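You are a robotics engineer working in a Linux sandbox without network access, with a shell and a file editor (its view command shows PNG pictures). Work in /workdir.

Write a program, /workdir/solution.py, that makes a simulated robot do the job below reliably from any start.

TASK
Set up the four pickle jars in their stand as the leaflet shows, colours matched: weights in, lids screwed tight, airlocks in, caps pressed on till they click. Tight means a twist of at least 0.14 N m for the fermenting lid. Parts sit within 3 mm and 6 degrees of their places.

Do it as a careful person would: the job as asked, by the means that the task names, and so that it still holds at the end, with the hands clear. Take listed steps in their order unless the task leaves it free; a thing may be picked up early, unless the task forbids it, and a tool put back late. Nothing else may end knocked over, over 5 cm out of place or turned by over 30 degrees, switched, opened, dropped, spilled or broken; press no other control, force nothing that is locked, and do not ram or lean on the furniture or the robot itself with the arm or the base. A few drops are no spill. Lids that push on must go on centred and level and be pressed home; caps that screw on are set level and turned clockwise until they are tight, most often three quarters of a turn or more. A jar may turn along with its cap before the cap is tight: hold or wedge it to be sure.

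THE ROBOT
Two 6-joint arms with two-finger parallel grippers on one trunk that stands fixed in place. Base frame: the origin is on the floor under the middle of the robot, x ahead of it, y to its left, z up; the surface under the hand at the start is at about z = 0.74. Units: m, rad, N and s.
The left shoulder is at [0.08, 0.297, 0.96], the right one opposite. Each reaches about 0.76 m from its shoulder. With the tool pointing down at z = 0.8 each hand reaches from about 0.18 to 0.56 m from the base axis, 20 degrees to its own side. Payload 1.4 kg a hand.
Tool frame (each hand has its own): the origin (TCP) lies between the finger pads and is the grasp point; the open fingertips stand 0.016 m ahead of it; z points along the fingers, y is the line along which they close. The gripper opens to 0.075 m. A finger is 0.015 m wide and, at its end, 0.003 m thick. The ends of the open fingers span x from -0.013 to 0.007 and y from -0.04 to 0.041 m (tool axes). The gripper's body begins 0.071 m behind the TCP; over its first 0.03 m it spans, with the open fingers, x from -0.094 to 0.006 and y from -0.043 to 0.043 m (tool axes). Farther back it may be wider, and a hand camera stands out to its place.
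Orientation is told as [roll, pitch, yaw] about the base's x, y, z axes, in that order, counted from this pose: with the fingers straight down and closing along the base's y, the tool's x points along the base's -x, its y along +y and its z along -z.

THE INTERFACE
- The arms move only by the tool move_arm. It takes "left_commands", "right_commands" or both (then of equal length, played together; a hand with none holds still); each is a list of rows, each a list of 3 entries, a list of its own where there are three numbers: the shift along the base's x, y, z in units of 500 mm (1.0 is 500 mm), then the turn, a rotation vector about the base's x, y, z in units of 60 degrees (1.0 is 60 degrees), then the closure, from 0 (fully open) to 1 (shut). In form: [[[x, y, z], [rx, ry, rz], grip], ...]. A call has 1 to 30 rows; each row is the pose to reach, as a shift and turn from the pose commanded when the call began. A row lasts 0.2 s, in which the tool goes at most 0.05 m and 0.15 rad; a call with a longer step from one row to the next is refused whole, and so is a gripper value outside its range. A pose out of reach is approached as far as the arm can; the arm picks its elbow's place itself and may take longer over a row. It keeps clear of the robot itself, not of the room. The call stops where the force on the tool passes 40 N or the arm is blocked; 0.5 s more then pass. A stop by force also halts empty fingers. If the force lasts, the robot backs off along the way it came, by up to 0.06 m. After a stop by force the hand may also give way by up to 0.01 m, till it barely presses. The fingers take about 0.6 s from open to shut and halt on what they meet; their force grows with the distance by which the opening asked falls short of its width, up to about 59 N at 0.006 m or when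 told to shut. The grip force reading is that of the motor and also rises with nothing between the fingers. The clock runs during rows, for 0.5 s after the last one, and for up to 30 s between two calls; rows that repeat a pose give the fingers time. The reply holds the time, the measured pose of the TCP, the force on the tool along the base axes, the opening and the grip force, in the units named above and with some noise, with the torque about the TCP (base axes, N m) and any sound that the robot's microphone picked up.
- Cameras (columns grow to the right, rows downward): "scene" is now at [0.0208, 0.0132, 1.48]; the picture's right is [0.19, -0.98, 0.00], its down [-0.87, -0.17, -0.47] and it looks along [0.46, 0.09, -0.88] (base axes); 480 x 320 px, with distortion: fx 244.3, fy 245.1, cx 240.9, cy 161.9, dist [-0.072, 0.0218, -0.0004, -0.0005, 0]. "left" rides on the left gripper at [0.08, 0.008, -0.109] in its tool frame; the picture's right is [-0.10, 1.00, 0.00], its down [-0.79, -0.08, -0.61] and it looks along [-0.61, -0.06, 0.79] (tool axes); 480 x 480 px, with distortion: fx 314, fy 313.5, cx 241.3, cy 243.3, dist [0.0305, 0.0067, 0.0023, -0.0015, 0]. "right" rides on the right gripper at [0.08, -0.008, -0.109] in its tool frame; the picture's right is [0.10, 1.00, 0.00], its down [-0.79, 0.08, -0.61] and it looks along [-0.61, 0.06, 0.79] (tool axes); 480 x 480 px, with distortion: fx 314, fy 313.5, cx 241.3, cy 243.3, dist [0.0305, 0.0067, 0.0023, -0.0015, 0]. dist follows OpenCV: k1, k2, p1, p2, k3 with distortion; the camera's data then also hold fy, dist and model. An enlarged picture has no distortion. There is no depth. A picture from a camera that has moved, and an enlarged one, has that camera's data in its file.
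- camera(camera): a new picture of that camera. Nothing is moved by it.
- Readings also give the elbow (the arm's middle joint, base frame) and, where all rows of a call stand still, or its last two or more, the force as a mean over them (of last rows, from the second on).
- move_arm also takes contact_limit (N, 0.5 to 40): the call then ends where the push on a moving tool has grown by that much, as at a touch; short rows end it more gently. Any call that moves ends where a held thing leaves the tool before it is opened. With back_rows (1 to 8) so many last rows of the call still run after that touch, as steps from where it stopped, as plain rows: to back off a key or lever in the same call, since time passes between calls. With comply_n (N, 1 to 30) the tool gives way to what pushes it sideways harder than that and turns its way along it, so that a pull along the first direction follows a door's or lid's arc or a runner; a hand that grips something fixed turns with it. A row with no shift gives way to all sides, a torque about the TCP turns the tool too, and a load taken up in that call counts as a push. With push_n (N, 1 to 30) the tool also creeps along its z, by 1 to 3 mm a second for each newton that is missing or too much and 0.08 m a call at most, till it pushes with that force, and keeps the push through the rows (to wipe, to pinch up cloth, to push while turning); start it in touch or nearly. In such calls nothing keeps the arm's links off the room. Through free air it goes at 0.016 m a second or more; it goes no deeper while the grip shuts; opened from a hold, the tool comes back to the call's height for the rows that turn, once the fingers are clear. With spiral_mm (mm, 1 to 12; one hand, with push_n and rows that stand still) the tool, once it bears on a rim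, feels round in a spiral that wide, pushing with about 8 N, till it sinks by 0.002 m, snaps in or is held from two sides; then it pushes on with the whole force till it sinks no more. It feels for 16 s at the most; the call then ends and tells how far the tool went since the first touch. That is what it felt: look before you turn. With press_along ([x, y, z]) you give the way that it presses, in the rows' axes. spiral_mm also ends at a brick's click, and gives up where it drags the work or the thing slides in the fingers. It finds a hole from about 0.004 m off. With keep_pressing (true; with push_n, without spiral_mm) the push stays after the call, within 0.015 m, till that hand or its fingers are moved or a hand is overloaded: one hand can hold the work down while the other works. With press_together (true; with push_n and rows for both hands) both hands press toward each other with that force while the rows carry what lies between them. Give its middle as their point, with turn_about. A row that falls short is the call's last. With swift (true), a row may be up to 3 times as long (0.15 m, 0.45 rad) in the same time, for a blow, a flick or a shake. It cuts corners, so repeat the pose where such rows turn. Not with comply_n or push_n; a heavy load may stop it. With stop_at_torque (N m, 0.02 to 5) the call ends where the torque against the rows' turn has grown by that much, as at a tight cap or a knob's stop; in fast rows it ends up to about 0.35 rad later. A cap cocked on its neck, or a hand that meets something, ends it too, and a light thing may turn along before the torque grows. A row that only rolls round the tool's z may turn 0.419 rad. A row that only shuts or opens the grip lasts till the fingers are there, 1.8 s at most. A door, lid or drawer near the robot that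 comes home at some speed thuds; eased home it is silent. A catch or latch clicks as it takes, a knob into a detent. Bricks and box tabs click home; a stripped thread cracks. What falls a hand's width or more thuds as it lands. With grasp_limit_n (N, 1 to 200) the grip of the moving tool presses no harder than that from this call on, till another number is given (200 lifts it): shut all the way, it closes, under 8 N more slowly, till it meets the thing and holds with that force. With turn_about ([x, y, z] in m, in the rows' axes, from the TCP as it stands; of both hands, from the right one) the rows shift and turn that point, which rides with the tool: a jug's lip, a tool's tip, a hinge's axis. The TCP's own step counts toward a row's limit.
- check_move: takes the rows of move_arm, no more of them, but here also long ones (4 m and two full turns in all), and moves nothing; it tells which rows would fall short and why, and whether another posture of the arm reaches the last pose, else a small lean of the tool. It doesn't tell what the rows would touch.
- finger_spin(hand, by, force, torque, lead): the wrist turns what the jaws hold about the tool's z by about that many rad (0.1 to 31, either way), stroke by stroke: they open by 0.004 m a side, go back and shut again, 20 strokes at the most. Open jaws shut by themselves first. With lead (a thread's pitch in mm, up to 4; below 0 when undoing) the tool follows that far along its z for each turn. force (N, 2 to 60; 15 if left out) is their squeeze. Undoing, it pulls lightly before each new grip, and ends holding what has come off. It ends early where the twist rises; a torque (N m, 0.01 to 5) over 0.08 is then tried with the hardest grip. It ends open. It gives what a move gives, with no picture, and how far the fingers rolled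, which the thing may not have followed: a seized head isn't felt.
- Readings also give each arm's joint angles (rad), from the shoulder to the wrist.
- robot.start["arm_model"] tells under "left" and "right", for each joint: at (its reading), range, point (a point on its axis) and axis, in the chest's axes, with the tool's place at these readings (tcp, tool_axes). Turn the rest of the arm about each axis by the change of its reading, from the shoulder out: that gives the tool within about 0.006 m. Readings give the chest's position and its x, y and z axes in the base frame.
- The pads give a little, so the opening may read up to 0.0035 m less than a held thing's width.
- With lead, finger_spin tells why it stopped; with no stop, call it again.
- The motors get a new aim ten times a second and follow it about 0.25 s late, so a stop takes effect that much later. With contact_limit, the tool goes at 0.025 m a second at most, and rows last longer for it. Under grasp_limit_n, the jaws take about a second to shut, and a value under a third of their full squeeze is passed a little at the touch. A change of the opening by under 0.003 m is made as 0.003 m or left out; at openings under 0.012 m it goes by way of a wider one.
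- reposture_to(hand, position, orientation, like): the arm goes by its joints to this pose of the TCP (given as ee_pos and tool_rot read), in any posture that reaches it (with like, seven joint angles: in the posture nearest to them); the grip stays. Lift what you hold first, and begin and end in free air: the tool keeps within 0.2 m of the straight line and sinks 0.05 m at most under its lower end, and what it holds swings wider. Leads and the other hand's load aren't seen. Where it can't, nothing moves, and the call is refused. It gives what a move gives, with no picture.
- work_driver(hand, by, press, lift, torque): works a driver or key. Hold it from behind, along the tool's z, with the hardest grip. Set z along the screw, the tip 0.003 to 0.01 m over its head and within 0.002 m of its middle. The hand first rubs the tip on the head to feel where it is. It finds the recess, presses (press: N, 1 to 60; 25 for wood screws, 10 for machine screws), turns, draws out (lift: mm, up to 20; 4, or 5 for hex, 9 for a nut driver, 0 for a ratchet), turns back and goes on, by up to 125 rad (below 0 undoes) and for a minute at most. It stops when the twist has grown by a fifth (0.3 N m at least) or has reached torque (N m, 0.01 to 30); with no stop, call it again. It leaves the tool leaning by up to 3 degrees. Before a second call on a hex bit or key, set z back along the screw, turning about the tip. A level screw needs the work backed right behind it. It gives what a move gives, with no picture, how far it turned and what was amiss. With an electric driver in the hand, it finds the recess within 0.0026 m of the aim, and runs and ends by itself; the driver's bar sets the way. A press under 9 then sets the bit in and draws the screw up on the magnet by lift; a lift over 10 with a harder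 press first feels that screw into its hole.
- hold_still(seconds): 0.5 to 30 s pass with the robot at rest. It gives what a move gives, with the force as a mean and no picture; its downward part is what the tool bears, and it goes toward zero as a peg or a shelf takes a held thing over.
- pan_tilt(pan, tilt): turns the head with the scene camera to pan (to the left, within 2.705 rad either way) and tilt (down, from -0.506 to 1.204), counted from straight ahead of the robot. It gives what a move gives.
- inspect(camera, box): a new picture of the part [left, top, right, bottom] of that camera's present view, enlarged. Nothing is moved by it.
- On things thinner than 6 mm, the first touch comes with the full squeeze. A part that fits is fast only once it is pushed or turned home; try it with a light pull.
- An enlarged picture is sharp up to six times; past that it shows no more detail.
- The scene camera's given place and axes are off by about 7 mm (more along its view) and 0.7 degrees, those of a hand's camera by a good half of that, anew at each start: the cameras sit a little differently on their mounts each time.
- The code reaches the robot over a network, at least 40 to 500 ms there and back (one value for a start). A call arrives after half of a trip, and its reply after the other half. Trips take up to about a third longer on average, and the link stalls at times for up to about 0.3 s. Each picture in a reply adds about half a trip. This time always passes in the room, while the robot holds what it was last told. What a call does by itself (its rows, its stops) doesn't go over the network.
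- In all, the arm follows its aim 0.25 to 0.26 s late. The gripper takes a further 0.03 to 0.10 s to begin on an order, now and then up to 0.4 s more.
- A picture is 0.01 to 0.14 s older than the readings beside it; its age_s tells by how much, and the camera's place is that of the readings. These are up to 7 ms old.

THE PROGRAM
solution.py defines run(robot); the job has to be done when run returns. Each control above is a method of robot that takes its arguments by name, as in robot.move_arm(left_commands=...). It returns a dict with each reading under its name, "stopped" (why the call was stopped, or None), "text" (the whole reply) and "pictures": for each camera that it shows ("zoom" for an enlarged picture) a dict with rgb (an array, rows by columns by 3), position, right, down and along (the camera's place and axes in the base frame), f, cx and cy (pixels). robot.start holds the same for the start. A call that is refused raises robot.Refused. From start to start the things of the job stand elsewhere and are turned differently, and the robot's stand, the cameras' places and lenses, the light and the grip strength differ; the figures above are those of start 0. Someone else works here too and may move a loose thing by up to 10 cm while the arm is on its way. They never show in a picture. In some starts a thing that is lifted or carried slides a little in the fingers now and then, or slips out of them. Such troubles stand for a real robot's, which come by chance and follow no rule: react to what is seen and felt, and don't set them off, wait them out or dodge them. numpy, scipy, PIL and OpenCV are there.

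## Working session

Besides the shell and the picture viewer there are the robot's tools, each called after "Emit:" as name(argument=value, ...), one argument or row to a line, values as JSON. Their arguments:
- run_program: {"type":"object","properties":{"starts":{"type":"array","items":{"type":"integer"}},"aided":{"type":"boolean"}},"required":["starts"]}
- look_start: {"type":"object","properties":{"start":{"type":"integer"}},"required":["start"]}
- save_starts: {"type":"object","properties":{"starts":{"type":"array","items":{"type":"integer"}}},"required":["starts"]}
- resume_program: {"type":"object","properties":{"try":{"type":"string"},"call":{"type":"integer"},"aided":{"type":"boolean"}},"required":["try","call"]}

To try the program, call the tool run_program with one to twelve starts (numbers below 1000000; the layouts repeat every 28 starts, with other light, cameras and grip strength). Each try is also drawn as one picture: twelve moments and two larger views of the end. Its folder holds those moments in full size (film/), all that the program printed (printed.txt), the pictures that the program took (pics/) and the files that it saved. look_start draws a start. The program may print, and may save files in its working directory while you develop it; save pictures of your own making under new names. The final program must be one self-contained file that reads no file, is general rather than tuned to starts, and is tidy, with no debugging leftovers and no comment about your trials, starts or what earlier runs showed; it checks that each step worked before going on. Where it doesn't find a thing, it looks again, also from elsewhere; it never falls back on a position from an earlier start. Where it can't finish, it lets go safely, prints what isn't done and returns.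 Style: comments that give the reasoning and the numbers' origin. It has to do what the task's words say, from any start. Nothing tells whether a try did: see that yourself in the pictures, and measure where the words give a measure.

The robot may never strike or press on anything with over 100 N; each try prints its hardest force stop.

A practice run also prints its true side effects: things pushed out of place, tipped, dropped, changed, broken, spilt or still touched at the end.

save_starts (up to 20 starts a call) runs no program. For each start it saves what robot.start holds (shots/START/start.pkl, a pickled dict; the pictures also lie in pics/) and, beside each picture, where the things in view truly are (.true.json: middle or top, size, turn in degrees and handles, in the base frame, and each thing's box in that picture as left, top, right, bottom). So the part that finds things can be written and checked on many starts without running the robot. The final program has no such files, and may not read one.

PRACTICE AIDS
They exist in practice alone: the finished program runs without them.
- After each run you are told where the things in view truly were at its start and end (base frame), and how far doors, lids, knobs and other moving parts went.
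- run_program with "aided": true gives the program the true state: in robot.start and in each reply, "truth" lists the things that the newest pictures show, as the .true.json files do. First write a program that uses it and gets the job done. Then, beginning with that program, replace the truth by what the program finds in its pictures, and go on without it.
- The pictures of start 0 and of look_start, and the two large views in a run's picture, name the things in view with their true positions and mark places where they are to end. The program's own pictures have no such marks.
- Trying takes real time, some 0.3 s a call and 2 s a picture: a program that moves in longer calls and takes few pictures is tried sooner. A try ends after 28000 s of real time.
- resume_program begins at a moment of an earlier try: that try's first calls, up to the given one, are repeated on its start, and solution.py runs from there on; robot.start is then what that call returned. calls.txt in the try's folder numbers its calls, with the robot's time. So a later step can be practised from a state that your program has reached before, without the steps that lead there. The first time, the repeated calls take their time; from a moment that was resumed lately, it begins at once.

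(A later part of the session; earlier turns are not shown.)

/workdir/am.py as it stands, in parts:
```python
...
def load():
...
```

```bash
cd /workdir; cat src/a_base.py src/b_shapes.py src/c_vision.py
```

```text
import functools
import itertools

import cv2
import numpy as np
from scipy.spatial.transform import Rotation

TABLE_Z = 0.74
UP = np.array([0.0, 0.0, 1.0])
EYE = np.eye(3)
DEG = np.pi / 180
COLOURS = ("green", "red", "yellow", "purple")  # the stand's labels, in their order
TOOL_DOWN = np.diag([-1.0, 1.0, -1.0])  # the tool's axes at roll = pitch = yaw = 0


def rot(vector):
    return Rotation.from_rotvec(vector).as_matrix()


def rotvec(matrix):
    return Rotation.from_matrix(matrix).as_rotvec()


def norm(vector):
    return float(np.linalg.norm(vector))


def unit(vectors):
    return vectors / (np.linalg.norm(vectors, axis=-1, keepdims=True) + 1e-12)


def skew(v):
    return np.array([[0, -v[2], v[1]], [v[2], 0, -v[0]], [-v[1], v[0], 0.0]])


def swing(a, b):
    """The smallest turn (a rotation vector) that takes direction a to direction b."""
    axis = np.cross(a, b)
    return unit(axis) * np.arctan2(norm(axis), a @ b)


class Pose:
    """A rigid frame: origin p and axes R (in columns)."""

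    def __init__(self, p=(0, 0, 0), R=EYE):
        self.p, self.R = np.array(p, float), np.array(R, float)

    def __matmul__(self, other):
        return Pose(self.p + self.R @ other.p, self.R @ other.R)

    def __call__(self, points):
        return np.asarray(points) @ self.R.T + self.p

    @property
    def z(self):
        return self.R[:, 2]

    def inv(self):
        return Pose(-self.R.T @ self.p, self.R.T)

    def moved(self, shift, turn=None):
        """Shifted, and turned about its own origin; both in the outer frame's axes."""
        return Pose(self.p + shift, self.R if turn is None else rot(turn) @ self.R)

    def nudged(self, twist):
        return self.moved(twist[:3], twist[3:])

    def twist_to(self, other):
        return np.r_[other.p - self.p, rotvec(other.R @ self.R.T)]

    def turned_about(self, point, turn):
        R = rot(turn)
        return Pose(point + R @ (self.p - point), R @ self.R)


# ------------------------------------------------------------------------------------------------
# What the things look like. Sizes are measured in enlarged pictures; a thing's frame has its
# origin in the middle of its foot and z along its axis.
# ------------------------------------------------------------------------------------------------

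PAINT = {"green": (55, 170, 75), "red": (215, 40, 40), "yellow": (245, 215, 70),
         "purple": (120, 50, 190), "orange": (245, 140, 55), "table": (100, 140, 185),
         "wood": (230, 175, 110), "clay": (228, 208, 178), "black": (38, 38, 42),
         "white": (235, 238, 240), "ring": (45, 85, 150)}
PICKLE = {"green": (175, 195, 120), "red": (235, 170, 175), "yellow": (240, 150, 70),
          "purple": (140, 45, 100)}
SHADE = 0.68  # walls look about this much darker than tops

HEIGHT = {"jar": 0.095, "weight": 0.023, "lid": 0.026, "airlock": 0.074, "cap": 0.013}
RADIUS = {"jar": 0.028, "weight": 0.0215, "lid": 0.030, "airlock": 0.015, "cap": 0.018}

STAND_LOW, STAND_HIGH = np.array([-0.185, -0.056, 0.003]), np.array([0.185, 0.042, 0.0261])
POCKET_X = dict(zip(COLOURS, (-0.135, -0.045, 0.045, 0.135)))
POCKET_R = 0.0291
LABEL_Y, LABEL_HALF = -0.0435, (0.027, 0.008)


@functools.lru_cache(None)
def solids(kind, colour):
    """A round thing as cone frusta: (lower radius, upper radius, lower z, upper z, wall colour,
    end colour or None for a sleeve, how much it hides)."""
    def bevelled(r, z0, z1, paint):
        paint = np.array(paint, float)
        return [(r, r, z0, z1 - 0.0008, SHADE * paint, paint, 1), (r, r - 0.0008, z1 - 0.0008, z1, paint, paint, 1)]

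    if kind == "jar":  # the glass hardly shows; the pickles and the band do
        pickle = np.array(PICKLE[colour], float)
        return [(0.0245, 0.0249, 0.0015, 0.0697, SHADE * pickle, pickle, 1),
                (0.0281, 0.0281, 0.0298, 0.0536, 0.8 * np.array(PAINT[colour]), None, 1)]
    if kind == "weight":
        clay = np.array(PAINT["clay"], float)
        return [(0.0216, 0.0216, 0.001, 0.0085, SHADE * clay, clay, 1)] + bevelled(0.007, 0.0085, 0.023, clay)
    if kind == "lid":
        return bevelled(0.030, 0.0, 0.016, PAINT[colour]) + bevelled(0.0102, 0.016, 0.026, PAINT["black"])
    if kind == "cap":
        return bevelled(0.018, 0.0003, 0.0129, PAINT["orange"])
    white = np.array(PAINT["white"], float)  # an airlock: stem, inner bell, blue ring, clear shell
    return [(0.0044, 0.0044, 0.0004, 0.0116, 0.65 * white, 0.65 * white, 1),
            (0.0095, 0.0095, 0.032, 0.060, 0.85 * white, white, 1),
            (0.015, 0.015, 0.0444, 0.0457, np.array(PAINT["ring"], float), None, 1),
            (0.009, 0.0149, 0.0116, 0.0234, 0.9 * white, None, 0.35),
            (0.0149, 0.0148, 0.0234, 0.0736, 0.9 * white, white, 0.35)]


def outline(kind, colour, eye, spacing):
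    """Points, tangents (own frame) along all that may show as an edge from eye."""
    points, tangents, tags = [], [], []

    def line(a, b, tag):
        a, b = np.array(a, float), np.array(b, float)
        n = max(1, round(norm(b - a) / spacing))
        points.append(a + (np.arange(n)[:, None] + 0.5) / n * (b - a))
        tangents.append(np.tile(unit(b - a), (n, 1)))
        tags.append(np.tile(tag, (n, 1)))

    def ring(x, r, z, tag):
        n = max(8, round(2 * np.pi * r / spacing))
        c, s = np.cos(np.arange(n) * 2 * np.pi / n), np.sin(np.arange(n) * 2 * np.pi / n)
        points.append(np.c_[x + r * c, r * s, np.full(n, z)])
        tangents.append(np.c_[-s, c, np.zeros(n)])
        tags.append(np.tile(tag, (n, 1)))

    def rectangle(x0, y0, x1, y1, z, tag):
        corners = [(x0, y0, z), (x1, y0, z), (x1, y1, z), (x0, y1, z)]
        for i in range(4):
            line(corners[i - 1], corners[i], (tag, i))

    if kind == "stand":
        top = STAND_HIGH[2]
        rectangle(*STAND_LOW[:2], *STAND_HIGH[:2], top, 0)
        for x in POCKET_X.values():
            rectangle(x - LABEL_HALF[0], LABEL_Y - LABEL_HALF[1], x + LABEL_HALF[0], LABEL_Y + LABEL_HALF[1], top, 1)
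            ring(x, POCKET_R, top, (2, 0))
    else:
        for i, (r0, r1, z0, z1, *_) in enumerate(solids(kind, colour)):
            ring(0, r0, z0, (i, 0))
            ring(0, r1, z1, (i, 1))
            # A wall's silhouette lies where the plane through the eye touches it.
            reach = (r0 + (r1 - r0) * (eye[2] - z0) / (z1 - z0)) / (norm(eye[:2]) + 1e-9)
            if abs(reach) < 1 and z1 - z0 > 0.003:
                for a in np.arctan2(eye[1], eye[0]) + np.array([-1, 1]) * np.arccos(reach):
                    line((r0 * np.cos(a), r0 * np.sin(a), z0), (r1 * np.cos(a), r1 * np.sin(a), z1), (i, 2))
    return np.vstack(points), np.vstack(tangents), np.vstack(tags)


def hit_frustum(o, d, r0, r1, z0, z1, closed):
    """Distances at which the rays o + t d first meet a frustum, and whether at an end."""
    k = (r1 - r0) / (z1 - z0)
    rho = r0 + k * (o[2] - z0)
    a = d[:, 0] ** 2 + d[:, 1] ** 2 - (k * d[:, 2]) ** 2
    b = o[0] * d[:, 0] + o[1] * d[:, 1] - k * d[:, 2] * rho
    disc = b * b - a * (o[0] ** 2 + o[1] ** 2 - rho ** 2)
    t = (-b - np.sqrt(np.abs(disc))) / (a + 1e-15)
    z = o[2] + t * d[:, 2]
    t = np.where((disc > 0) & (t > 0) & (z >= z0) & (z <= z1), t, np.inf)
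    at_end = np.zeros(len(d), bool)
    if closed and not z0 < o[2] < z1:
        r, z = (r1, z1) if o[2] > z1 else (r0, z0)
        te = (z - o[2]) / (d[:, 2] + 1e-15)
        at_end = (te > 0) & ((o[0] + te * d[:, 0]) ** 2 + (o[1] + te * d[:, 1]) ** 2 < r * r)
        t = np.where(at_end, te, t)
    return t, at_end


def hit_box(o, d, low, high):
    t0, t1 = (low - o) / (d + 1e-15), (high - o) / (d + 1e-15)
    enter, leave = np.minimum(t0, t1).max(1), np.maximum(t0, t1).min(1)
    return np.where((enter < leave) & (enter > 0), enter, np.inf)


def stand_colours(points):
    colours = np.tile(np.array(PAINT["wood"], float), (len(points), 1))
    on_top = points[:, 2] > STAND_HIGH[2] - 1e-6
    for colour, x in POCKET_X.items():
        label = (np.abs(points[:, 0] - x) < LABEL_HALF[0]) & (np.abs(points[:, 1] - LABEL_Y) < LABEL_HALF[1])
        colours[label & on_top] = PAINT[colour]
        colours[np.hypot(points[:, 0] - x, points[:, 1]) < POCKET_R] *= 0.8
    colours[~on_top] *= SHADE
    return colours


def cast(eye, rays, scene):
    """Distance and colour of what each ray meets. scene: a list of (kind, colour, pose)."""
    depth = np.full(len(rays), np.inf)
    seen = np.tile(np.array(PAINT["table"], float), (len(rays), 1))
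    veils = []
    for kind, colour, pose in scene:
        o, d = (eye - pose.p) @ pose.R, rays @ pose.R
        if kind == "stand":
            t = hit_box(o, d, STAND_LOW, STAND_HIGH)
            near = t < depth
            depth[near], seen[near] = t[near], stand_colours(o + t[near, None] * d[near])
            continue
        middle = UP * HEIGHT[kind] / 2 - o
        if (middle @ middle - (d @ middle) ** 2).min() > RADIUS[kind] ** 2 + HEIGHT[kind] ** 2 / 4:
            continue
        for r0, r1, z0, z1, wall, end, hides in solids(kind, colour):
            t, at_end = hit_frustum(o, d, r0, r1, z0, z1, end is not None)
            paint = np.where(at_end[:, None], wall if end is None else end, wall)
            if hides < 1:
                veils.append((t, paint, hides))
            else:
                near = t < depth
                depth[near], seen[near] = t[near], paint[near]
    for t, paint, hides in veils:
        near = t < depth - 2e-4
        seen[near] += hides * (paint[near] - seen[near])
    return depth, seen


# ------------------------------------------------------------------------------------------------
# Fitting those shapes to the edges in a picture.
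# ------------------------------------------------------------------------------------------------

# Brightness, red - green and yellow - blue. Brightness counts less, since shadows change it.
OPPONENT = np.array([[0.3, 0.3, 0.3], [0.7, -0.7, 0.0], [0.4, 0.4, -0.8]], np.float32)


class Picture:
    """An enlarged (hence undistorted) picture. pose: the camera, with x right, y down, z ahead."""

    def __init__(self, data):
        self.rgb = np.ascontiguousarray(data["rgb"][..., :3])
        self.f, self.centre = data["f"], np.array([data["cx"], data["cy"]])
        axes = np.c_[data["right"], data["down"], data["along"]]
        self.told = self.pose = Pose(data["position"], Rotation.from_matrix(axes).as_matrix())
        self.size = np.array(self.rgb.shape[1::-1])
        self.hidden = np.zeros(self.rgb.shape[:2], np.uint8)  # where the robot is in the way
        self.blurred = {}

    def project(self, points):
        local = (np.asarray(points) - self.pose.p) @ self.pose.R
        return self.centre + self.f * local[..., :2] / np.maximum(local[..., 2:], 1e-3)

    def rays(self, pixels):
        flat = (np.asarray(pixels, float) - self.centre) / self.f
        return unit(np.concatenate([flat, np.ones_like(flat[..., :1])], -1) @ self.pose.R.T)

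    def on_plane(self, pixels, z):
        rays = self.rays(pixels)
        return self.pose.p + rays * ((z - self.pose.p[2]) / np.minimum(rays[..., 2:], -1e-3))

    def shows(self, pixels, margin=3):
        inside = ((pixels > margin) & (pixels < self.size - 1 - margin)).all(-1)
        at = np.clip(pixels, 0, self.size - 1).astype(int)
        return inside & (self.hidden[at[..., 1], at[..., 0]] == 0)

    def hide(self, points):
        """Mark the convex hull of these points as hidden."""
        points = points[(points - self.pose.p) @ self.pose.z > 0.015]
        if len(points) > 2:
            hull = cv2.convexHull(np.clip(self.project(points), -9000, 9000).astype(np.int32))
            cv2.fillConvexPoly(self.hidden, hull, 1)

    def sample(self, pixels, blur):
        if blur not in self.blurred:
            self.blurred[blur] = cv2.GaussianBlur(self.rgb.astype(np.float32) @ OPPONENT.T, (0, 0), blur)
        return cv2.remap(self.blurred[blur], pixels.astype(np.float32), None, cv2.INTER_LINEAR,
                         borderMode=cv2.BORDER_REPLICATE)


class Edges:
    """The edges of one thing that a picture should show, each with its expected change of colour."""

    def __init__(self, picture, kind, colour, pose, others, count=70):
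        self.picture = picture
        eye = picture.pose.p
        distance = norm(pose.p - eye)
        spacing = 0.005 if kind == "stand" else 2 * np.pi * RADIUS[kind] / count
        spacing = max(spacing, 2.0 * distance / picture.f)
        points, tangents, tags = outline(kind, colour, pose.inv()(eye), spacing)
        world = pose(points)
        pixels = picture.project(world)
        along = picture.project(world + 1e-3 * tangents @ pose.R.T) - pixels
        normals = unit(along)[:, ::-1] * [1, -1]
        # Rays just either side of each point tell whether it is an edge, and of which colours.
        scene = [(kind, colour, pose)] + others
        step = normals * 1e-4 * picture.f / distance
        depth, seen = cast(eye, picture.rays(np.vstack([pixels + step, pixels - step])), scene)
        n = len(points)
        change = (seen[:n] - seen[n:]) @ OPPONENT.T
        size = np.linalg.norm(change, axis=1)
        free = np.maximum(depth[:n], depth[n:]) > np.linalg.norm(world - eye, axis=1) - 0.0015
        edge = free & (size > 12) & ((world - eye) @ picture.pose.z > 0.03)
        keep = edge & picture.shows(pixels)
        self.in_view = keep.sum() / max(edge.sum(), 1)
        self.points, self.tangents, self.tags = points[keep], tangents[keep], tags[keep]
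        self.change, self.size = unit(change[keep]), size[keep]
        self.normals, self.pixels = normals[keep], pixels[keep]

    def __len__(self):
        return len(self.points)

    def strength(self, difference):
        """How well differences of colour (edges by places by 3) agree with the expected ones."""
        part = np.einsum("ijk,ik->ij", difference, self.change)
        cosine = part / (np.linalg.norm(difference, axis=2) + 1e-6)
        return np.maximum(part, 0) * np.clip((cosine - 0.3) / 0.5, 0, 1)

    def search(self, radius):
        """The shift (pixels, within radius) at which the picture suits these edges best; its score."""
        stride = int(np.clip(round(radius / 10), 1, 3))
        steps = np.arange(-int(radius / stride), int(radius / stride) + 1) * stride
        shifts = np.stack(np.meshgrid(steps, steps), -1).reshape(-1, 2)
        shifts = shifts[np.hypot(*shifts.T) <= radius]
        at = self.pixels[:, None] + shifts
        across = self.normals[:, None] * (0.8 + stride)
        blur = 0.4 + 0.5 * stride
        strength = self.strength(self.picture.sample(at + across, blur) - self.picture.sample(at - across, blur))
        weight = np.sqrt(self.size)
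        score = weight @ np.minimum(strength / (0.4 * self.size[:, None]), 1) / weight.sum()
        best = np.argmax(score)
        return shifts[best].astype(float), float(score[best])

    def measure(self, pose, span):
        """For each edge: its offset along its normal (pixels), a weight, and the change of that
        offset with a twist of the thing."""
        picture = self.picture
        world = pose(self.points)
        pixels = picture.project(world)
        offsets = np.arange(-span - 1.5, span + 1.6, 0.5)
        at = pixels[:, None] + offsets[:, None] * self.normals[:, None]
        profile = picture.sample(at, 0.8)
        strength = self.strength(profile[:, 4:] - profile[:, :-4])
        offsets = offsets[2:-2]
        middle = strength[:, 1:-1]
        peaks = np.where((middle >= strength[:, :-2]) & (middle > strength[:, 2:]), middle, 0)
        best = np.argmax(peaks * np.exp(-0.5 * (offsets[1:-1] / span) ** 2), 1)
        row = np.arange(len(self))
        a, b, c = (strength[row, best + i] for i in range(3))
        offset = offsets[best + 1] + 0.25 * (a - c) / np.minimum(a - 2 * b + c, -1e-6)
        peak = peaks[row, best]
        weight = np.clip((peak - 0.04 * self.size - 1.5) / 15, 0, 1) * picture.shows(pixels)
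        local = (world - picture.pose.p) @ picture.pose.R
        slope = np.c_[self.normals, -(self.normals * local[:, :2]).sum(1) / local[:, 2]]
        slope = slope * (picture.f / local[:, 2:]) @ picture.pose.R.T
        return np.where(weight > 0, offset, 0), weight, np.c_[slope, np.cross(world - pose.p, slope)]


class Fit:
    """A thing's pose as a picture shows it. prior: the covariance of a twist from the guess."""

    def __init__(self, picture, kind, colour, guess, others, prior, radius):
        self.pose, self.score, self.support, self.count = guess, 0.0, 0.0, 0
        self.information, self.pull = np.zeros((6, 6)), np.zeros(6)
        edges = Edges(picture, kind, colour, guess, others)
        self.in_view = edges.in_view
        if len(edges) < 12:
            return
        firmness = np.linalg.inv(prior + 1e-12 * np.eye(6))
        shift, self.score = edges.search(radius)
        slopes = edges.measure(guess, 1)[2]
        self.step(guess, firmness, edges.normals @ shift, np.full(len(edges), 0.2), slopes)
        coarse = max(3.0, 0.002 * picture.f / norm(guess.p - picture.pose.p))
        for i, span in enumerate((1.5 * coarse, coarse, coarse, 2.5, 2.0, 2.0)):
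            if i in (0, 3):
                edges = Edges(picture, kind, colour, self.pose, others)
                if len(edges) < 12:
                    return
            offset, weight, slopes = edges.measure(self.pose, span)
            robust = weight / (1 + (offset / (0.4 * span)) ** 2)
            self.step(guess, firmness, offset, robust, slopes)
        self.edges, self.offset, self.weight = edges, offset, weight
        self.count, self.in_view = len(edges), edges.in_view
        self.score = edges.search(1.5)[1]
        self.support = float(np.mean((weight > 0.15) & (np.abs(offset) < 1.2)))

    def step(self, guess, firmness, offset, weight, slopes):
        self.information = slopes.T @ (slopes * weight[:, None])
        pull = slopes.T @ (offset * weight)
        twist = np.linalg.solve(self.information + firmness, pull - firmness @ guess.twist_to(self.pose))
        self.pose = self.pose.nudged(twist)
        self.pull = pull - self.information @ twist
```

```bash
cd /workdir; cat devlib.py mk.sh dv.py ov.py am.py; cat ba.py
```

```text
import numpy as np, json, pickle
from scipy.spatial.transform import Rotation as Rot
np.set_printoptions(precision=4,suppress=True,linewidth=200)
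R0=np.diag([-1.,1,-1])
def rv(v): return Rot.from_rotvec(v).as_matrix()
def lg(R): return Rot.from_matrix(R).as_rotvec()
def rpy(a): return Rot.from_euler('xyz',a).as_matrix()@R0
def ori(az,tilt): return rv([0,0,np.radians(az)])@rv([0,-np.radians(tilt),0])@R0
class Bot:
    def __init__(s,robot):
        s.r=robot; s.last=dict(robot.start); s.log=[('start',{},s.strip(robot.start))]; s.n=0
        s.g={'left':0.,'right':0.}
    def strip(s,r):
        d={k:v for k,v in r.items() if k!='pictures'}
        d['pictures']={c:{k:v for k,v in p.items() if k!='rgb'} for c,p in r.get('pictures',{}).items()}
        return d
    def call(s,name,**k):
        r=getattr(s.r,name)(**k); s.n+=1
        s.log.append((name,k,s.strip(r)))
        if 'left_ee_pos' in r: s.last=r
        return r
    def save(s): pickle.dump(s.log,open('log.pkl','wb'))
    def pose(s,h): return np.array(s.last[h+'_ee_pos']),rpy(s.last[h+'_tool_rot'])
    def rel(s,h,d,w=(0,0,0),g=None,step=0.04,hold=0,**k):
        d=np.array(d,float);w=np.array(w,float)
        if g is not None: s.g[h]=g
        n=max(1,int(np.ceil(max(np.linalg.norm(d)/step,np.linalg.norm(w)/0.14))))
        rows=[[list(d*min(1,(i+1)/n)/0.5),list(w*min(1,(i+1)/n)/(np.pi/3)),s.g[h]] for i in range(n+hold)]
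        return s.call('move_arm',**{h+'_commands':rows},**k)
    def go(s,h,p,R,g=None,**k):
        p0,Rc=s.pose(h)
        r=s.rel(h,np.array(p)-p0,lg(R@Rc.T),g,**k)
        p1,R1=s.pose(h)
        print(s.n,h,'go',np.array(p),'err mm',np.round((p1-p)*1000,1),'deg',np.round(np.degrees(lg(R1@R.T)),1),'F',r[h+'_ft_force'],r[h+'_ft_torque'],'w',r[h+'_width'],r['stopped'],[ (k,v) for k,v in r.items() if 'reach' in k or 'sound' in k])
        return r
    def zoom(s,cam,X,w):
        if cam=='scene': p=s.scene
        else: p=s.call('camera',camera=cam)['pictures'][cam]
        d=np.array(X)-p['position']; z=d@p['along']
        u,v=p['cx']+p['f']*(d@p['right'])/z, p['cy']+p['f']*(d@p['down'])/z
        h=w if cam!='scene' else w*2/3
        return s.call('inspect',camera=cam,box=[int(u-w),int(v-h),int(u+w),int(v+h)])
SG={'left':-1,'right':1}
def ik(h,p,R):
    s=SG[h]; W=p+R@np.array([-0.044,0,-0.1663]); d=W-np.array([0.06,-0.3*s,0.96])
    yaw=np.arctan2(d[1],d[0]); Rz=rv([0,0,yaw]); Ra=Rz.T@R; z=Ra[:,2]
    psi=np.arcsin(z[1]); pit=np.arctan2(-z[0],-z[2])
    r=np.hypot(d[0],d[1])-0.02+0.074*np.sin(pit); hh=d[2]+0.074*np.cos(pit)
    L1,L2=0.264,np.hypot(0.245,0.06); D=np.hypot(r,hh)
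    c=(D*D-L1*L1-L2*L2)/(2*L1*L2)
    if abs(c)>1: return None
    e=np.arccos(c); q2=np.arctan2(r,hh)-np.arctan2(L2*np.sin(e),L1+L2*np.cos(e)); q4=e+np.arctan2(0.06,0.245)
    q5=pit+np.pi-q2-q4
    M=(rv([0,pit,0])@rv([psi,0,0])).T@Ra@R0.T; roll=np.arctan2(M[1,0],M[0,0])
    q=np.array([s*yaw,q2,q4,q5,np.pi/2-s*psi,-s*roll])
    lo=np.array([-2.58,-1.53,0.3,-1.53,0.04,-2.05]);hi=np.array([3.0,2.05,3.05,1.53,3.1,2.05])
    return q if (q>lo).all() and (q<hi).all() else None
def fk(h,q):
    s=SG[h]; R1=rv([0,0,s*q[0]]); R2=R1@rv([0,q[1],0]); R3=R2@rv([0,q[2]-np.pi/2,0]); R4=R3@rv([0,q[3]-np.pi/2,0]); R6=R4@rv([-s*(q[4]-np.pi/2),0,0])@rv([0,0,-s*q[5]])
    p=np.array([0.06,-0.3*s,0.96])+R1@[0.02,0,0]+R2@[0,0,0.264]+R3@[0.245,0,0.06]+R4@[0,0,-0.074]+R6@[-0.044,0,-0.1663]
    return p,R6@R0
#!/bin/bash
cat devlib.py $1 > solution.py
import pickle,sys,json,time
import numpy as np
np.set_printoptions(precision=4,suppress=True,linewidth=200)
for f in ['a_base','b_shapes','c_vision']: exec(compile(open(f'/workdir/src/{f}.py').read(),f,'exec'))
import ov
JC={'cabbage':'green','radish':'red','carrot':'yellow','beetroot':'purple'}
def kind_of(t):
    n=t['name']
    if 'stand' in n: return 'stand',None
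    if 'jar' in n: return 'jar',JC[n.split()[1]]
    if 'weight' in n: return 'weight',None
    if 'cap' in n: return 'cap',None
    if 'lid' in n: return 'lid',None
    return 'airlock',None
def truth_scene(T):
    out=[]
    for t in T:
        k,c=kind_of(t)
        if t['tilt']: continue
        if k=='stand':
            R=rot(UP*t['yaw']*DEG); out.append((k,c,Pose(np.r_[t['centre'][:2],0.74]+R@[0,0.007,0],R)))
        else: out.append((k,c,Pose(np.r_[t['centre'][:2],0.74])))
    return out
def draw(pic,fits,scale=2,im=None):
    if im is None: im=cv2.resize(pic.rgb,None,fx=scale,fy=scale,interpolation=cv2.INTER_CUBIC)
    for f in fits:
        if not f.count: continue
        px=pic.project(f.pose(f.edges.points))
        for p,w,o in zip(px,f.weight,f.offset):
            c=(0,255,0) if w>0.15 and abs(o)<1.2 else ((255,0,255) if w>0.15 else (255,0,0))
            cv2.circle(im,tuple(np.round(((p+0.5)*scale-0.5)*16).astype(int)),16,c,-1,cv2.LINE_AA,4)
    return im
import pickle,numpy as np,cv2,json
from devlib import *
def load(run):
    L=pickle.load(open(f'runs/{run}/log.pkl','rb')); out={}; last=None
    for i,(n,k,r) in enumerate(L):
        if 'left_ee_pos' in r: last=r
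        if n in('camera','inspect'):
            p=dict(list(r['pictures'].values())[0]); p['cam']=k['camera']; p['rgb']=cv2.imread(f'runs/{run}/p{i:03d}.png')[...,::-1].copy(); p['read']=last; p['truth']=r.get('truth'); p['kind']=n
            out[i]=p
    return L,out
def proj(p,X):
    d=np.asarray(X)-p['position']; z=d@p['along']
    return np.stack([p['cx']+p['f']*(d@p['right'])/z,p['cy']+p['f']*(d@p['down'])/z],-1)
def circ(c,r,z,n=90):
    a=np.linspace(0,2*np.pi,n); return np.stack([c[0]+r*np.cos(a),c[1]+r*np.sin(a),np.full(n,0.74+z)],-1)
from dv import *
from devlib import SG
def chain(h,q):
    s=SG[h]; ax=[np.array(a,float) for a in ([0,0,s],[0,1,0],[0,1,0],[0,1,0],[-s,0,0],[0,0,-s])]
    pt=np.array([[0.06,0,0.92],[0.08,0,0.96],[0.08,0,1.224],[0.325,0,1.284],[0.325,0,1.21],[0.325,0,1.1747]])+[0,-0.3*s,0]
    d=q-np.array([0,0,1,1,1,0])*np.pi/2; T=Pose(); P=[];A=[];Ts=[]
    for i in range(6):
        P.append(T(pt[i]));A.append(T.R@ax[i]); R=rot(ax[i]*d[i]); T=T@Pose(pt[i]-R@pt[i],R); Ts.append(T)
    com=np.array([[0.08,0,0.95],[0.08,0,1.092],[0.2,0,1.278],[0.33,0,1.23],[0.325,0,1.2],[0.32,0,1.13]])+[0,-0.3*s,0]; m=[0.1,1.47,0.98,0.47,0.4,0.6]
    C=[Ts[i](com[i]) for i in range(6)]
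    tau=np.array([sum(A[i]@np.cross(C[j]-P[i],[0,0,-9.81*m[j]]) for j in range(i,6)) for i in range(6)])
    return T@Pose([0.281,-0.3*s,1.0437],TOOL_DOWN),np.array(P),np.array(A),tau
def load():
  D=[d for d in pickle.load(open('tmp/poses.pkl','rb')) if d['tot']>250 and d['rms']<0.7]
  logs={}
  for d in D:
    h=d['h']; q=np.delete(d['read'][h+'_joint angles'],2); d['q']=q
    L=logs.setdefault(d['run'],pickle.load(open(f"runs/{d['run']}/log.pkl",'rb')))
    j=d['i']-2
    while 'left_ee_pos' not in L[j][2]: j-=1
    d['dq']=q-np.delete(L[j][2][h+'_joint angles'],2)
    d['tool'],d['P'],d['A'],d['tau']=chain(h,q); told=Pose(*d['told']); d['e']=told.twist_to(Pose(*d['true']))
    d['J']=np.vstack([np.cross(d['A'],told.p-d['P']).T,d['A'].T]); d['M']=np.kron(np.eye(2),told.R)
  return D
if __name__=='__main__':
  D=load(); print(len(D))
  U=np.array([1e3]*3+[57.3]*3)
  for key in sorted(set((d['run'],d['h']) for d in D)):
    S=[d for d in D if (d['run'],d['h'])==key]
    print(key,len(S),'raw rms',np.sqrt(np.mean([d['e']**2 for d in S],0))*U)
    for name,feat,sg in [('mount',lambda d:d['M'],[0.004]*3+[0.007]*3),
        ('+off',lambda d:np.c_[d['M'],d['J']],[0.004]*3+[0.007]*3+[0.03]*6),
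        ('+comp',lambda d:np.c_[d['M'],d['J'],d['J']*d['tau']],[0.004]*3+[0.007]*3+[0.03]*6+[0.01]*6),
        ('+sign',lambda d:np.c_[d['M'],d['J'],d['J']*d['tau'],d['J']*np.sign(d['dq'])],[0.004]*3+[0.007]*3+[0.03]*6+[0.01]*6+[0.01]*6),
        ('+sgtau',lambda d:np.c_[d['M'],d['J'],d['J']*d['tau'],d['J']*np.sign(d['dq']),d['J']*np.tanh(d['tau']/0.05)],[0.004]*3+[0.007]*3+[0.03]*6+[0.01]*6+[0.01]*12),
        ]:
        W=1/np.array([0.0005]*3+[0.002]*3)
        A=np.vstack([feat(d)*W[:,None] for d in S]+[np.diag(1/np.array(sg))]); b=np.r_[np.concatenate([d['e']*W for d in S]),np.zeros(len(sg))]
        x=np.linalg.lstsq(A,b,rcond=None)[0]
        r=np.array([d['e']-feat(d)@x for d in S]); print('  ',name,np.round(np.sqrt((r**2).mean(0))*U,2))
    print(np.round(np.r_[x[:6]*U,x[6:]*57.3].reshape(-1,6),2))
from dv import *
import scipy.sparse as sp, scipy.sparse.linalg as sl
def tool_of(r,h): return Pose(r[h+'_ee_pos'],Rotation.from_euler('xyz',r[h+'_tool_rot']).as_matrix()@TOOL_DOWN)
def mask(p,tool,w,m=0.003):
    for s in (1,-1):
        pts=[(x,s*y,0.017+m) for x in (-0.008-m,0.008+m) for y in (w/2-m,w/2+0.003+m)]+[(x,s*y,-0.06) for x in (-0.052-m,0.007+m) for y in (w/2-m,w/2+0.024+m)]
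        p.hide(tool(pts))
    p.hide(tool([(x,y,z) for x in (-0.094,-0.0) for y in (-0.07,0.07) for z in (-0.1,-0.062+m)]))
GEO={}
runs=sys.argv[1:]
data=[]
for run in runs:
    L,P=ov.load(run)
    objs={}
    for i,p in P.items():
        p['T']=[]
        for t in p['truth']: 
            if t['tilt']: continue
            objs.setdefault((t['name'],tuple(t['centre'][:2])),[t,i,i])[2]=i
    O=[]
    sp0=Picture(P[4]|{}) if False else Picture(P[4])
    for t,i0,i1 in objs.values():
        k,c,ps=truth_scene([t])[0]
        if k=='lid':
            u=sp0.project(ps.p+[0,0.02,0.016]).astype(int); col=sp0.rgb[u[1],u[0]].astype(float)
            c=min(COLOURS,key=lambda c:norm(unit(np.array(PAINT[c],float))-unit(col)))
        O.append([k,c,ps,ps.p.copy(),i0,i1])
    # a thing that was moved counts only while it was listed
    for o in O:
        if not(o[0]=='jar' and sum(x[0]=='jar' and x[1]==o[1] for x in O)>1): o[4],o[5]=0,999
    pics=[]
    for i,d in P.items():
        if d['kind']!='inspect': continue
        p=Picture(d); p.cam=d['cam']; p.i=i; p.read=d['read']
        if p.cam!='scene': mask(p,tool_of(d['read'],p.cam),0.075)
        pics.append(p)
    data.append((run,O,pics))
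# initial camera poses from per-thing fits
def init(p,O):
    for rad,sg in ((40,[0.008]*3+[0.06]*3),(10,[0.008]*3+[0.06]*3)):
        H=np.diag(1/np.array(sg)**2); rows=[]
        for j,(k,c,ps,_,i0,i1) in enumerate(O):
            if not i0<=p.i<=i1: continue
            f=Fit(p,k,c,ps,[(o[0],o[1],o[2]) for o in O if o[2] is not ps],np.diag([0.01]*3+[0.04]*3)**2,rad)
            if f.count<30 or f.score<0.45: continue
            Lm=f.information; F=np.diag([0.001]*3+[0.03]*3)**2; Lm=Lm@np.linalg.inv(np.eye(6)+F@Lm)
            J=-np.block([[EYE,-skew(ps.p-p.pose.p)],[0*EYE,EYE]])
            rows.append((J,Lm,ps.twist_to(f.pose)))
        x=np.zeros(6); x0=p.told.twist_to(p.pose)
        for it in range(10):
            A=H.copy(); b=-H@x0
            for J,Lm,r in rows:
                e=r-J@x; w=1/(1+(e@Lm@e)/(200 if it<3 else 10)) if it else 1; A+=w*J.T@Lm@J; b+=w*J.T@Lm@r
            x=np.linalg.solve(A,b)
        p.pose=p.pose.nudged(x)
    return len(rows)
for run,O,pics in data:
    for p in pics:
        if p.cam=='scene' and p is not pics[1]: continue
        p.n=init(p,O)
    for p in pics:
        if p.cam=='scene': p.pose=pics[1].pose
pickle.dump([(r,[(k,c,ps.p,ps.R,t,a,b) for k,c,ps,t,a,b in O],[(p.i,p.pose.p,p.pose.R) for p in pics]) for r,O,pics in data],open('tmp/init.pkl','wb'))
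for it,span in enumerate((5,4,3,2,2,2)):
    idx={}
    def I(key,n):
        if key not in idx: idx[key]=(sum(v[1] for v in idx.values()),n)
        return np.arange(n)+idx[key][0]
    Rr,Cc,Vv,B=[],[],[],[]; row=0; stats={}
    def add(cols,J,r,w):
        global row
        n=len(r); Rr.append(np.repeat(np.arange(n)+row,J.shape[1])); Cc.append(np.broadcast_to(cols,J.shape).ravel()); Vv.append((J*w[:,None]).ravel()); B.append(r*w); row+=n
    for run,O,pics in data:
        for p in pics:
            ck=(run,'scene') if p.cam=='scene' else (run,p.i); p.tot=0; p.res=[]
            for j,(k,c,ps,t,i0,i1) in enumerate(O):
                if not i0<=p.i<=i1: continue
                e=Edges(p,k,c,ps,[(o[0],o[1],o[2]) for o in O if o[2] is not ps])
                if len(e)<15 or e.search(2.5)[1]<0.3: continue
                off,w,S=e.measure(ps,span*max(1,p.f/norm(ps.p-p.pose.p)/1000)); w=np.sqrt(w/(1+(off/(0.3*span))**2))
                p.tot+=(w>0.4).sum(); p.res+=list(off[w>0.4])
                Jc=-S@np.block([[EYE,-skew(ps.p-p.pose.p)],[0*EYE,EYE]])
                Jf=(e.normals*(e.pixels-p.centre)).sum(1)[:,None]
                lum=np.sign(e.change[:,:1])
                base=np.c_[Jc,S[:,[0,1,5]],Jf,lum]; cols=np.r_[I(ck,6),I((run,'o',j),3),I((run,p.cam,'f'),1),I((run,p.cam,'bias'),1)]
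                for tag in set(map(tuple,e.tags)):
                    m=(e.tags==tag).all(1); Sl=S[m,:3]@ps.R; pt=e.points[m]
                    if k=='stand':
                        if tag[0]==2:
                            cx=np.round((pt[:,0]-0.045)/0.09)*0.09+0.045; rad=unit(np.c_[pt[:,0]-cx,pt[:,1],0*cx]); G=np.c_[(Sl*rad).sum(1),Sl[:,2]]
                        else: G=np.c_[Sl[:,0 if tag[1]%2==0 else 1],Sl[:,2]]
                        gc=np.r_[I(('g',k,tag),1),I(('g',k,'z'),1)]
                    else:
                        rad=unit(pt*[1,1,0]); G=np.c_[(Sl*rad).sum(1),Sl[:,2]]; gc=I(('g',k,tag),2)
                    add(np.r_[cols,gc],np.c_[base[m],G],off[m],w[m])
                    s=stats.setdefault((k,tag),[0,0,0]); s[0]+=m.sum(); s[1]+=(w[m]>0.5).sum(); s[2]+=(off[m][w[m]>0.5]**2).sum()
    dd={r:(O,pics) for r,O,pics in data}
    for key,(s,n) in list(idx.items()):
        c=np.arange(n)+s
        if key[0]=='g': sg=np.full(n,2e-4 if it>2 else 5e-4); r=np.zeros(n)
        elif key[1]=='o': o=dd[key[0]][0][key[2]]; sg=np.array([1e-4,1e-4,0.01 if o[0]=='stand' else 1e-6]); r=np.r_[(o[3]-o[2].p)[:2],0]
        elif key[-1]=='f': sg=np.array([0.003]); r=np.zeros(1)
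        elif key[-1]=='bias': sg=np.array([0.3]); r=np.zeros(1)
        else: sg=np.array([0.005]*3+[0.03]*3); r=np.zeros(6)
        add(c,np.eye(n),r,1/sg)
    A=sp.csr_matrix((np.concatenate(Vv),(np.concatenate(Rr),np.concatenate(Cc)))); b=np.concatenate(B)
    H=(A.T@A).toarray(); x=np.linalg.solve(H,A.T@b); g=lambda k:x[I(k,0) if False else np.arange(idx[k][1])+idx[k][0]]
    for run,O,pics in data:
        for p in pics:
            ck=(run,'scene') if p.cam=='scene' else (run,p.i)
            if ck in idx: p.pose=p.pose.nudged(g(ck))
        for j,o in enumerate(O):
            if (run,'o',j) in idx: d=g((run,'o',j)); o[2]=o[2].moved([d[0],d[1],0],[0,0,d[2]])
    for k in GEO:
        for i,s in enumerate(GEO[k]):
            if k!='jar' or it>3: continue
            for e in (0,1):
                if ('g',k,(i,e)) in idx: d=g(('g',k,(i,e))); s[2+e]+=d[1]
    print(it,np.sqrt(np.mean(b**2)),flush=True)
for key in sorted([k for k in idx if k[0]=='g'],key=str):
    s=stats.get(key[1:],[1,1,0]); print(key[1],tuple(map(str,key[2])),np.round(g(key)*1e3,2),s[0],round(s[1]/s[0],2),round(np.sqrt(s[2]/max(s[1],1)),2))
for key in idx:
    if key[-1] in('f','bias'): print(key,g(key))
out=[]
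for run,O,pics in data:
    print(run,'scene err',pics[1].told.twist_to(pics[1].pose)*[1e3,1e3,1e3,57,57,57])
    for p in pics:
        if p.cam!='scene' and (run,p.i) in idx:
            c=np.arange(6)+idx[(run,p.i)][0]
            out.append(dict(run=run,h=p.cam,i=p.i,told=(p.told.p,p.told.R),true=(p.pose.p,p.pose.R),H=H[np.ix_(c,c)],read=p.read,tot=p.tot,rms=np.sqrt(np.mean(np.square(p.res)))))
pickle.dump(out,open('tmp/poses.pkl','wb'))
```

View /workdir/start0/pics/000_scene.png

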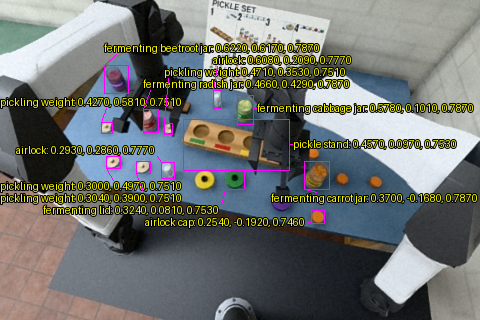

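```bash
cd /workdir; cat e3.py; ls runs; ls runs/007_start0 | head -30; cat e2.py | head -50; python3 -c "
import pickle
L=pickle.load(open('runs/007_start0/log.pkl','rb'))
for i,(n,k,r) in enumerate(L[:16]): print(i,n,{a:b for a,b in k.items() if 'comm' not in a},[ (c,p['f']) for c,p in r['pictures'].items()], r.get('clock'))
print(L[2][2]['text'])
for t in L[4][2]['truth']: print(t)
"
```

```text
def run(robot):
    b=Bot(robot)
    try: main(b)
    finally: b.save()
def main(b):
    h='left'
    cp,cR=b.pose(h)
    def cmd(poses,**k):
        nonlocal cp,cR
        rows=[[list((p-cp)/0.5),list(lg(R@cR.T)/(np.pi/3)),1.0] for p,R in poses]
        r=b.call('move_arm',left_commands=rows,**k); cp,cR=poses[-1]
        return r
    def line(p,R,n):
        return [(cp+(p-cp)*(i+1)/n,rv(lg(R@cR.T)*(i+1)/n)@cR) for i in range(n)]
    out=[]
    for P,R in [([0.35,0.3,0.9],ori(0,0)),([0.58,0.2,0.91],ori(-10,35))]:
        cmd(line(np.array(P),R,14)); q0=ik(h,np.array(P),R)
        seq=list(np.arange(0,8)*4)+list(28-np.arange(1,14)*4)+[-24,-24,0,20,20,-20,20,18,16,40,42,44]
        for d in seq:
            q=q0+d*1e-3
            r=cmd([fk(h,q)])
            qm=ik(h,*b.pose(h)); out.append(np.r_[d,(qm-q0)*1e3])
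    np.save('out.npy',np.array(out))
002_start1
004_start0
006_start0
007_start0
007_start23
007_start9
008_start0
008_start28
calls.txt
film
film.png
log.pkl
p004.png
p005.png
p006.png
p007.png
p008.png
p009.png
p010.png
p011.png
p012.png
p013.png
p014.png
p015.png
p016.png
p017.png
p018.png
p019.png
p020.png
p022.png
p023.png
p025.png
p027.png
p029.png
p031.png
p033.png
p035.png
p037.png
import cv2
def run(robot):
    b=Bot(robot)
    try: main(b)
    finally: b.save()
def shot(b,cam,box=None):
    r=b.call('camera',camera=cam) if box is None else b.call('inspect',camera=cam,box=box)
    p=list(r['pictures'].values())[0]
    cv2.imwrite('p%03d.png'%b.n,p['rgb'][...,::-1]); return p
def main(b):
    rng=np.random.default_rng(int(b.last['left_ee_pos'][0]*1e4))
    T=b.last['truth']
    park={'right':([0.24,-0.42,1.0],ori(-25,5)),'left':([0.19,0.56,1.0],ori(60,5))}
    for h in park: b.go(h,*park[h])
    b.call('pan_tilt',pan=0.0,tilt=0.95)
    b.scene=p=shot(b,'scene')
    def z(X,w):
        d=np.array(X)-p['position']; zz=d@p['along']
        u,v=p['cx']+p['f']*(d@p['right'])/zz, p['cy']+p['f']*(d@p['down'])/zz
        shot(b,'scene',[int(u-w),int(v-w*2/3),int(u+w),int(v+w*2/3)])
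    for x in (0.35,0.66):
        for y in (0.42,0,-0.42): z([x,y,0.76],p['f']*0.33)
    done=set()
    for t in T:
        if t['name'] not in done or t['tilt']:
            done.add(t['name'])
            if 'stand' in t['name']:
                for dy in (-0.1,0.1): z(np.array(t['centre'])+[0,dy,0],40)
            else: z(t['centre'],40)
    for h in park:
        s=SG[h]; n=0
        while n<16:
            yaw=rng.uniform(-25 if h=='left' else -5,50); r=rng.uniform(0.25,0.55); tilt=rng.uniform(-5,35); roll=rng.uniform(-45,45) if n%3 else rng.uniform(-90,90)
            P=np.array([0.06+r*np.cos(np.radians(yaw)),-0.3*s+s*r*np.sin(np.radians(yaw)),rng.uniform(0.885,0.92)])
            R=ori(s*yaw+roll,tilt)
            if ik(h,P,R) is None or P[0]>0.52 or P[0]<0.3 or P[1]<-0.33: continue
            q,Rc=b.pose(h)
            if not all(ik(h,q+(P-q)*t,rv(lg(R@Rc.T)*t)@Rc) is not None for t in np.linspace(0,1,12)): continue
            n+=1
            b.rel(h,P-q,lg(R@Rc.T),hold=2)
            shot(b,h,[0,0,480,480])
            if n==1: shot(b,h)
        b.go(h,b.pose(h)[0]+[0,0,0.03],b.pose(h)[1]); b.go(h,*park[h])
0 start {} [('scene', 244.3), ('right', 314.0), ('left', 314.0)] 0.0
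1 move_arm {} [] 2.6
2 move_arm {} [] 5.0
3 pan_tilt {'pan': 0.0, 'tilt': 0.95} [] 6.2
4 camera {'camera': 'scene'} [('scene', 244.3)] None
5 inspect {'camera': 'scene', 'box': [28, 160, 189, 268]} [('zoom', 681.1)] None
6 inspect {'camera': 'scene', 'box': [160, 160, 321, 268]} [('zoom', 711.0)] None
7 inspect {'camera': 'scene', 'box': [291, 160, 453, 267]} [('zoom', 674.7)] None
8 inspect {'camera': 'scene', 'box': [53, 86, 214, 194]} [('zoom', 694.6)] None
9 inspect {'camera': 'scene', 'box': [159, 86, 321, 194]} [('zoom', 713.9)] None
10 inspect {'camera': 'scene', 'box': [266, 86, 428, 193]} [('zoom', 688.7)] None
11 inspect {'camera': 'scene', 'box': [201, 159, 281, 212]} [('zoom', 1458.3)] None
12 inspect {'camera': 'scene', 'box': [143, 159, 223, 212]} [('zoom', 1441.4)] None
13 inspect {'camera': 'scene', 'box': [172, 125, 252, 179]} [('zoom', 1442.2)] None
14 inspect {'camera': 'scene', 'box': [29, 167, 109, 221]} [('zoom', 1338.2)] None
15 inspect {'camera': 'scene', 'box': [84, 116, 164, 169]} [('zoom', 1395.7)] None
clock: 5.0
left_ee_pos: [0.1886, 0.5586, 1.0007]
left_tool_rot: [0.005, -0.085, 1.045]
left_ft_force: [-0.8, -2.5, -0.4]
left_ft_torque: [0.02, 0.02, 0.0]
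left_width: 0.075
left_gripper_force: 0.1
left_joint angles: [-1.101, 0.155, 0.0, 1.566, 1.335, 1.571, -0.054]
left_elbow: [0.0871, 0.3541, 1.2209]
right_ee_pos: [0.2376, -0.4195, 1.0008]
right_tool_rot: [-0.009, -0.086, -0.435]
right_ft_force: [-1.6, 1.3, -1.6]
right_ft_torque: [-0.01, 0.01, -0.02]
right_width: 0.075
right_gripper_force: 0.0
right_joint angles: [-0.567, -0.131, 0.0, 1.855, 1.332, 1.569, -0.131]
right_elbow: [0.048, -0.2921, 1.222]
left joints allow a turn about the tool's z of: [2.094, -2.269]
chest position: [0.0001, -0.0002, 0.9602]
chest axes: [[1.0, 0.0, 0.0], [0.0, 1.0, 0.0], [0.0, 0.0, 1.0]]
head pan, tilt: [0.194, 1.084]
{'name': 'pickle stand', 'centre': [0.457, 0.097, 0.753], 'size': [0.37, 0.101, 0.027], 'yaw': -93.0, 'tilt': 0, 'foot_top_z': [0.74, 0.767]}
{'name': 'fermenting cabbage jar', 'centre': [0.578, 0.101, 0.787], 'size': [0.056, 0.056, 0.095], 'yaw': 97.0, 'tilt': 0, 'foot_top_z': [0.74, 0.835]}
{'name': 'pickling weight', 'centre': [0.427, 0.581, 0.751], 'size': [0.043, 0.043, 0.023], 'yaw': -12.0, 'tilt': 0, 'foot_top_z': [0.74, 0.763]}
{'name': 'airlock', 'centre': [0.634, 0.442, 0.777], 'size': [0.03, 0.03, 0.074], 'yaw': -34.0, 'tilt': 0, 'foot_top_z': [0.74, 0.814]}
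{'name': 'fermenting radish jar', 'centre': [0.466, 0.429, 0.787], 'size': [0.056, 0.056, 0.095], 'yaw': 147.0, 'tilt': 0, 'foot_top_z': [0.74, 0.835]}
{'name': 'pickling weight', 'centre': [0.3, 0.497, 0.751], 'size': [0.043, 0.043, 0.023], 'yaw': -15.0, 'tilt': 0, 'foot_top_z': [0.74, 0.763]}
{'name': 'airlock', 'centre': [0.293, 0.286, 0.777], 'size': [0.03, 0.03, 0.074], 'yaw': 55.0, 'tilt': 0, 'foot_top_z': [0.74, 0.814]}
{'name': 'fermenting carrot jar', 'centre': [0.37, -0.168, 0.787], 'size': [0.056, 0.056, 0.095], 'yaw': -26.0, 'tilt': 0, 'foot_top_z': [0.74, 0.835]}
{'name': 'pickling weight', 'centre': [0.471, 0.353, 0.751], 'size': [0.043, 0.043, 0.023], 'yaw': 93.0, 'tilt': 0, 'foot_top_z': [0.74, 0.763]}
{'name': 'airlock', 'centre': [0.608, 0.209, 0.777], 'size': [0.03, 0.03, 0.074], 'yaw': -47.0, 'tilt': 0, 'foot_top_z': [0.74, 0.814]}
{'name': 'fermenting beetroot jar', 'centre': [0.622, 0.617, 0.787], 'size': [0.056, 0.056, 0.095], 'yaw': 7.0, 'tilt': 0, 'foot_top_z': [0.74, 0.835]}
{'name': 'pickling weight', 'centre': [0.304, 0.39, 0.751], 'size': [0.043, 0.043, 0.023], 'yaw': 87.0, 'tilt': 0, 'foot_top_z': [0.74, 0.763]}
{'name': 'airlock', 'centre': [0.484, 0.505, 0.777], 'size': [0.03, 0.03, 0.074], 'yaw': 123.0, 'tilt': 0, 'foot_top_z': [0.74, 0.814]}
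{'name': 'fermenting lid', 'centre': [0.324, 0.081, 0.753], 'size': [0.06, 0.06, 0.026], 'yaw': -102.0, 'tilt': 0, 'foot_top_z': [0.74, 0.766]}
{'name': 'airlock cap', 'centre': [0.254, -0.192, 0.746], 'size': [0.036, 0.036, 0.013], 'yaw': -57.0, 'tilt': 0, 'foot_top_z': [0.74, 0.753]}
{'name': 'fermenting lid', 'centre': [0.589, -0.058, 0.753], 'size': [0.06, 0.06, 0.026], 'yaw': 152.0, 'tilt': 0, 'foot_top_z': [0.74, 0.766]}
```

```bash
cd /workdir; cat mont.py; python3 mont.py tmp/m.png 3 1 runs/007_start23/p008.png runs/007_start23/p009.png runs/007_start23/p010.png runs/007_start23/p005.png runs/007_start23/p006.png runs/007_start23/p007.png; ls shots/0 shots/0/pics; python3 -c "
import json;d=json.load(open('shots/0/pics/000_scene.true.json'));print(type(d), d if not isinstance(d,list) else d[0])" | head -c 800
```

```text
import sys
from PIL import Image, ImageDraw
def mont(files,out,cols=2,scale=1.0):
    ims=[Image.open(f).convert('RGB') for f in files]
    ims=[m.resize((int(m.width*scale),int(m.height*scale)),Image.LANCZOS) for m in ims]
    w=max(m.width for m in ims);h=max(m.height for m in ims)
    rows=(len(ims)+cols-1)//cols
    W=Image.new('RGB',(w*cols,h*rows))
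    for i,(m,f) in enumerate(zip(ims,files)):
        ImageDraw.Draw(m).text((2,2),f.split('/')[-1],fill=(255,0,255))
        W.paste(m,((i%cols)*w,(i//cols)*h))
    W.save(out)
if __name__=='__main__':
    mont(sys.argv[4:],sys.argv[1],int(sys.argv[2]),float(sys.argv[3]))
shots/0:
pics
start.pkl

shots/0/pics:
000_left.json
000_left.png
000_left.true.json
000_right.json
000_right.png
000_right.true.json
000_scene.json
000_scene.png
000_scene.true.json
<class 'dict'> {'time_s': 0.0, 'things': [{'name': 'pickle stand', 'centre': [0.457, 0.097, 0.753], 'size': [0.37, 0.101, 0.027], 'yaw': -93.0, 'tilt': 0, 'foot_top_z': [0.74, 0.767], 'box': [183, 119, 289, 170]}, {'name': 'fermenting cabbage jar', 'centre': [0.578, 0.101, 0.787], 'size': [0.056, 0.056, 0.095], 'yaw': 97.0, 'tilt': 0, 'foot_top_z': [0.74, 0.835], 'box': [237, 95, 253, 124]}, {'name': 'pickling weight', 'centre': [0.427, 0.581, 0.751], 'size': [0.043, 0.043, 0.023], 'yaw': -12.0, 'tilt': 0, 'foot_top_z': [0.74, 0.763], 'box': [101, 122, 112, 133]}, {'name': 'airlock', 'centre': [0.634, 0.442, 0.777], 'size': [0.03, 0.03, 0.074], 'yaw': -34.0, 'tilt': 0, 'foot_top_z': [0.74, 0.814]}, {'name': 'fermenting radish jar', 'centre': [0.466, 0.429, 0.787], 'size': [0.056, 0.056, 0.
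```

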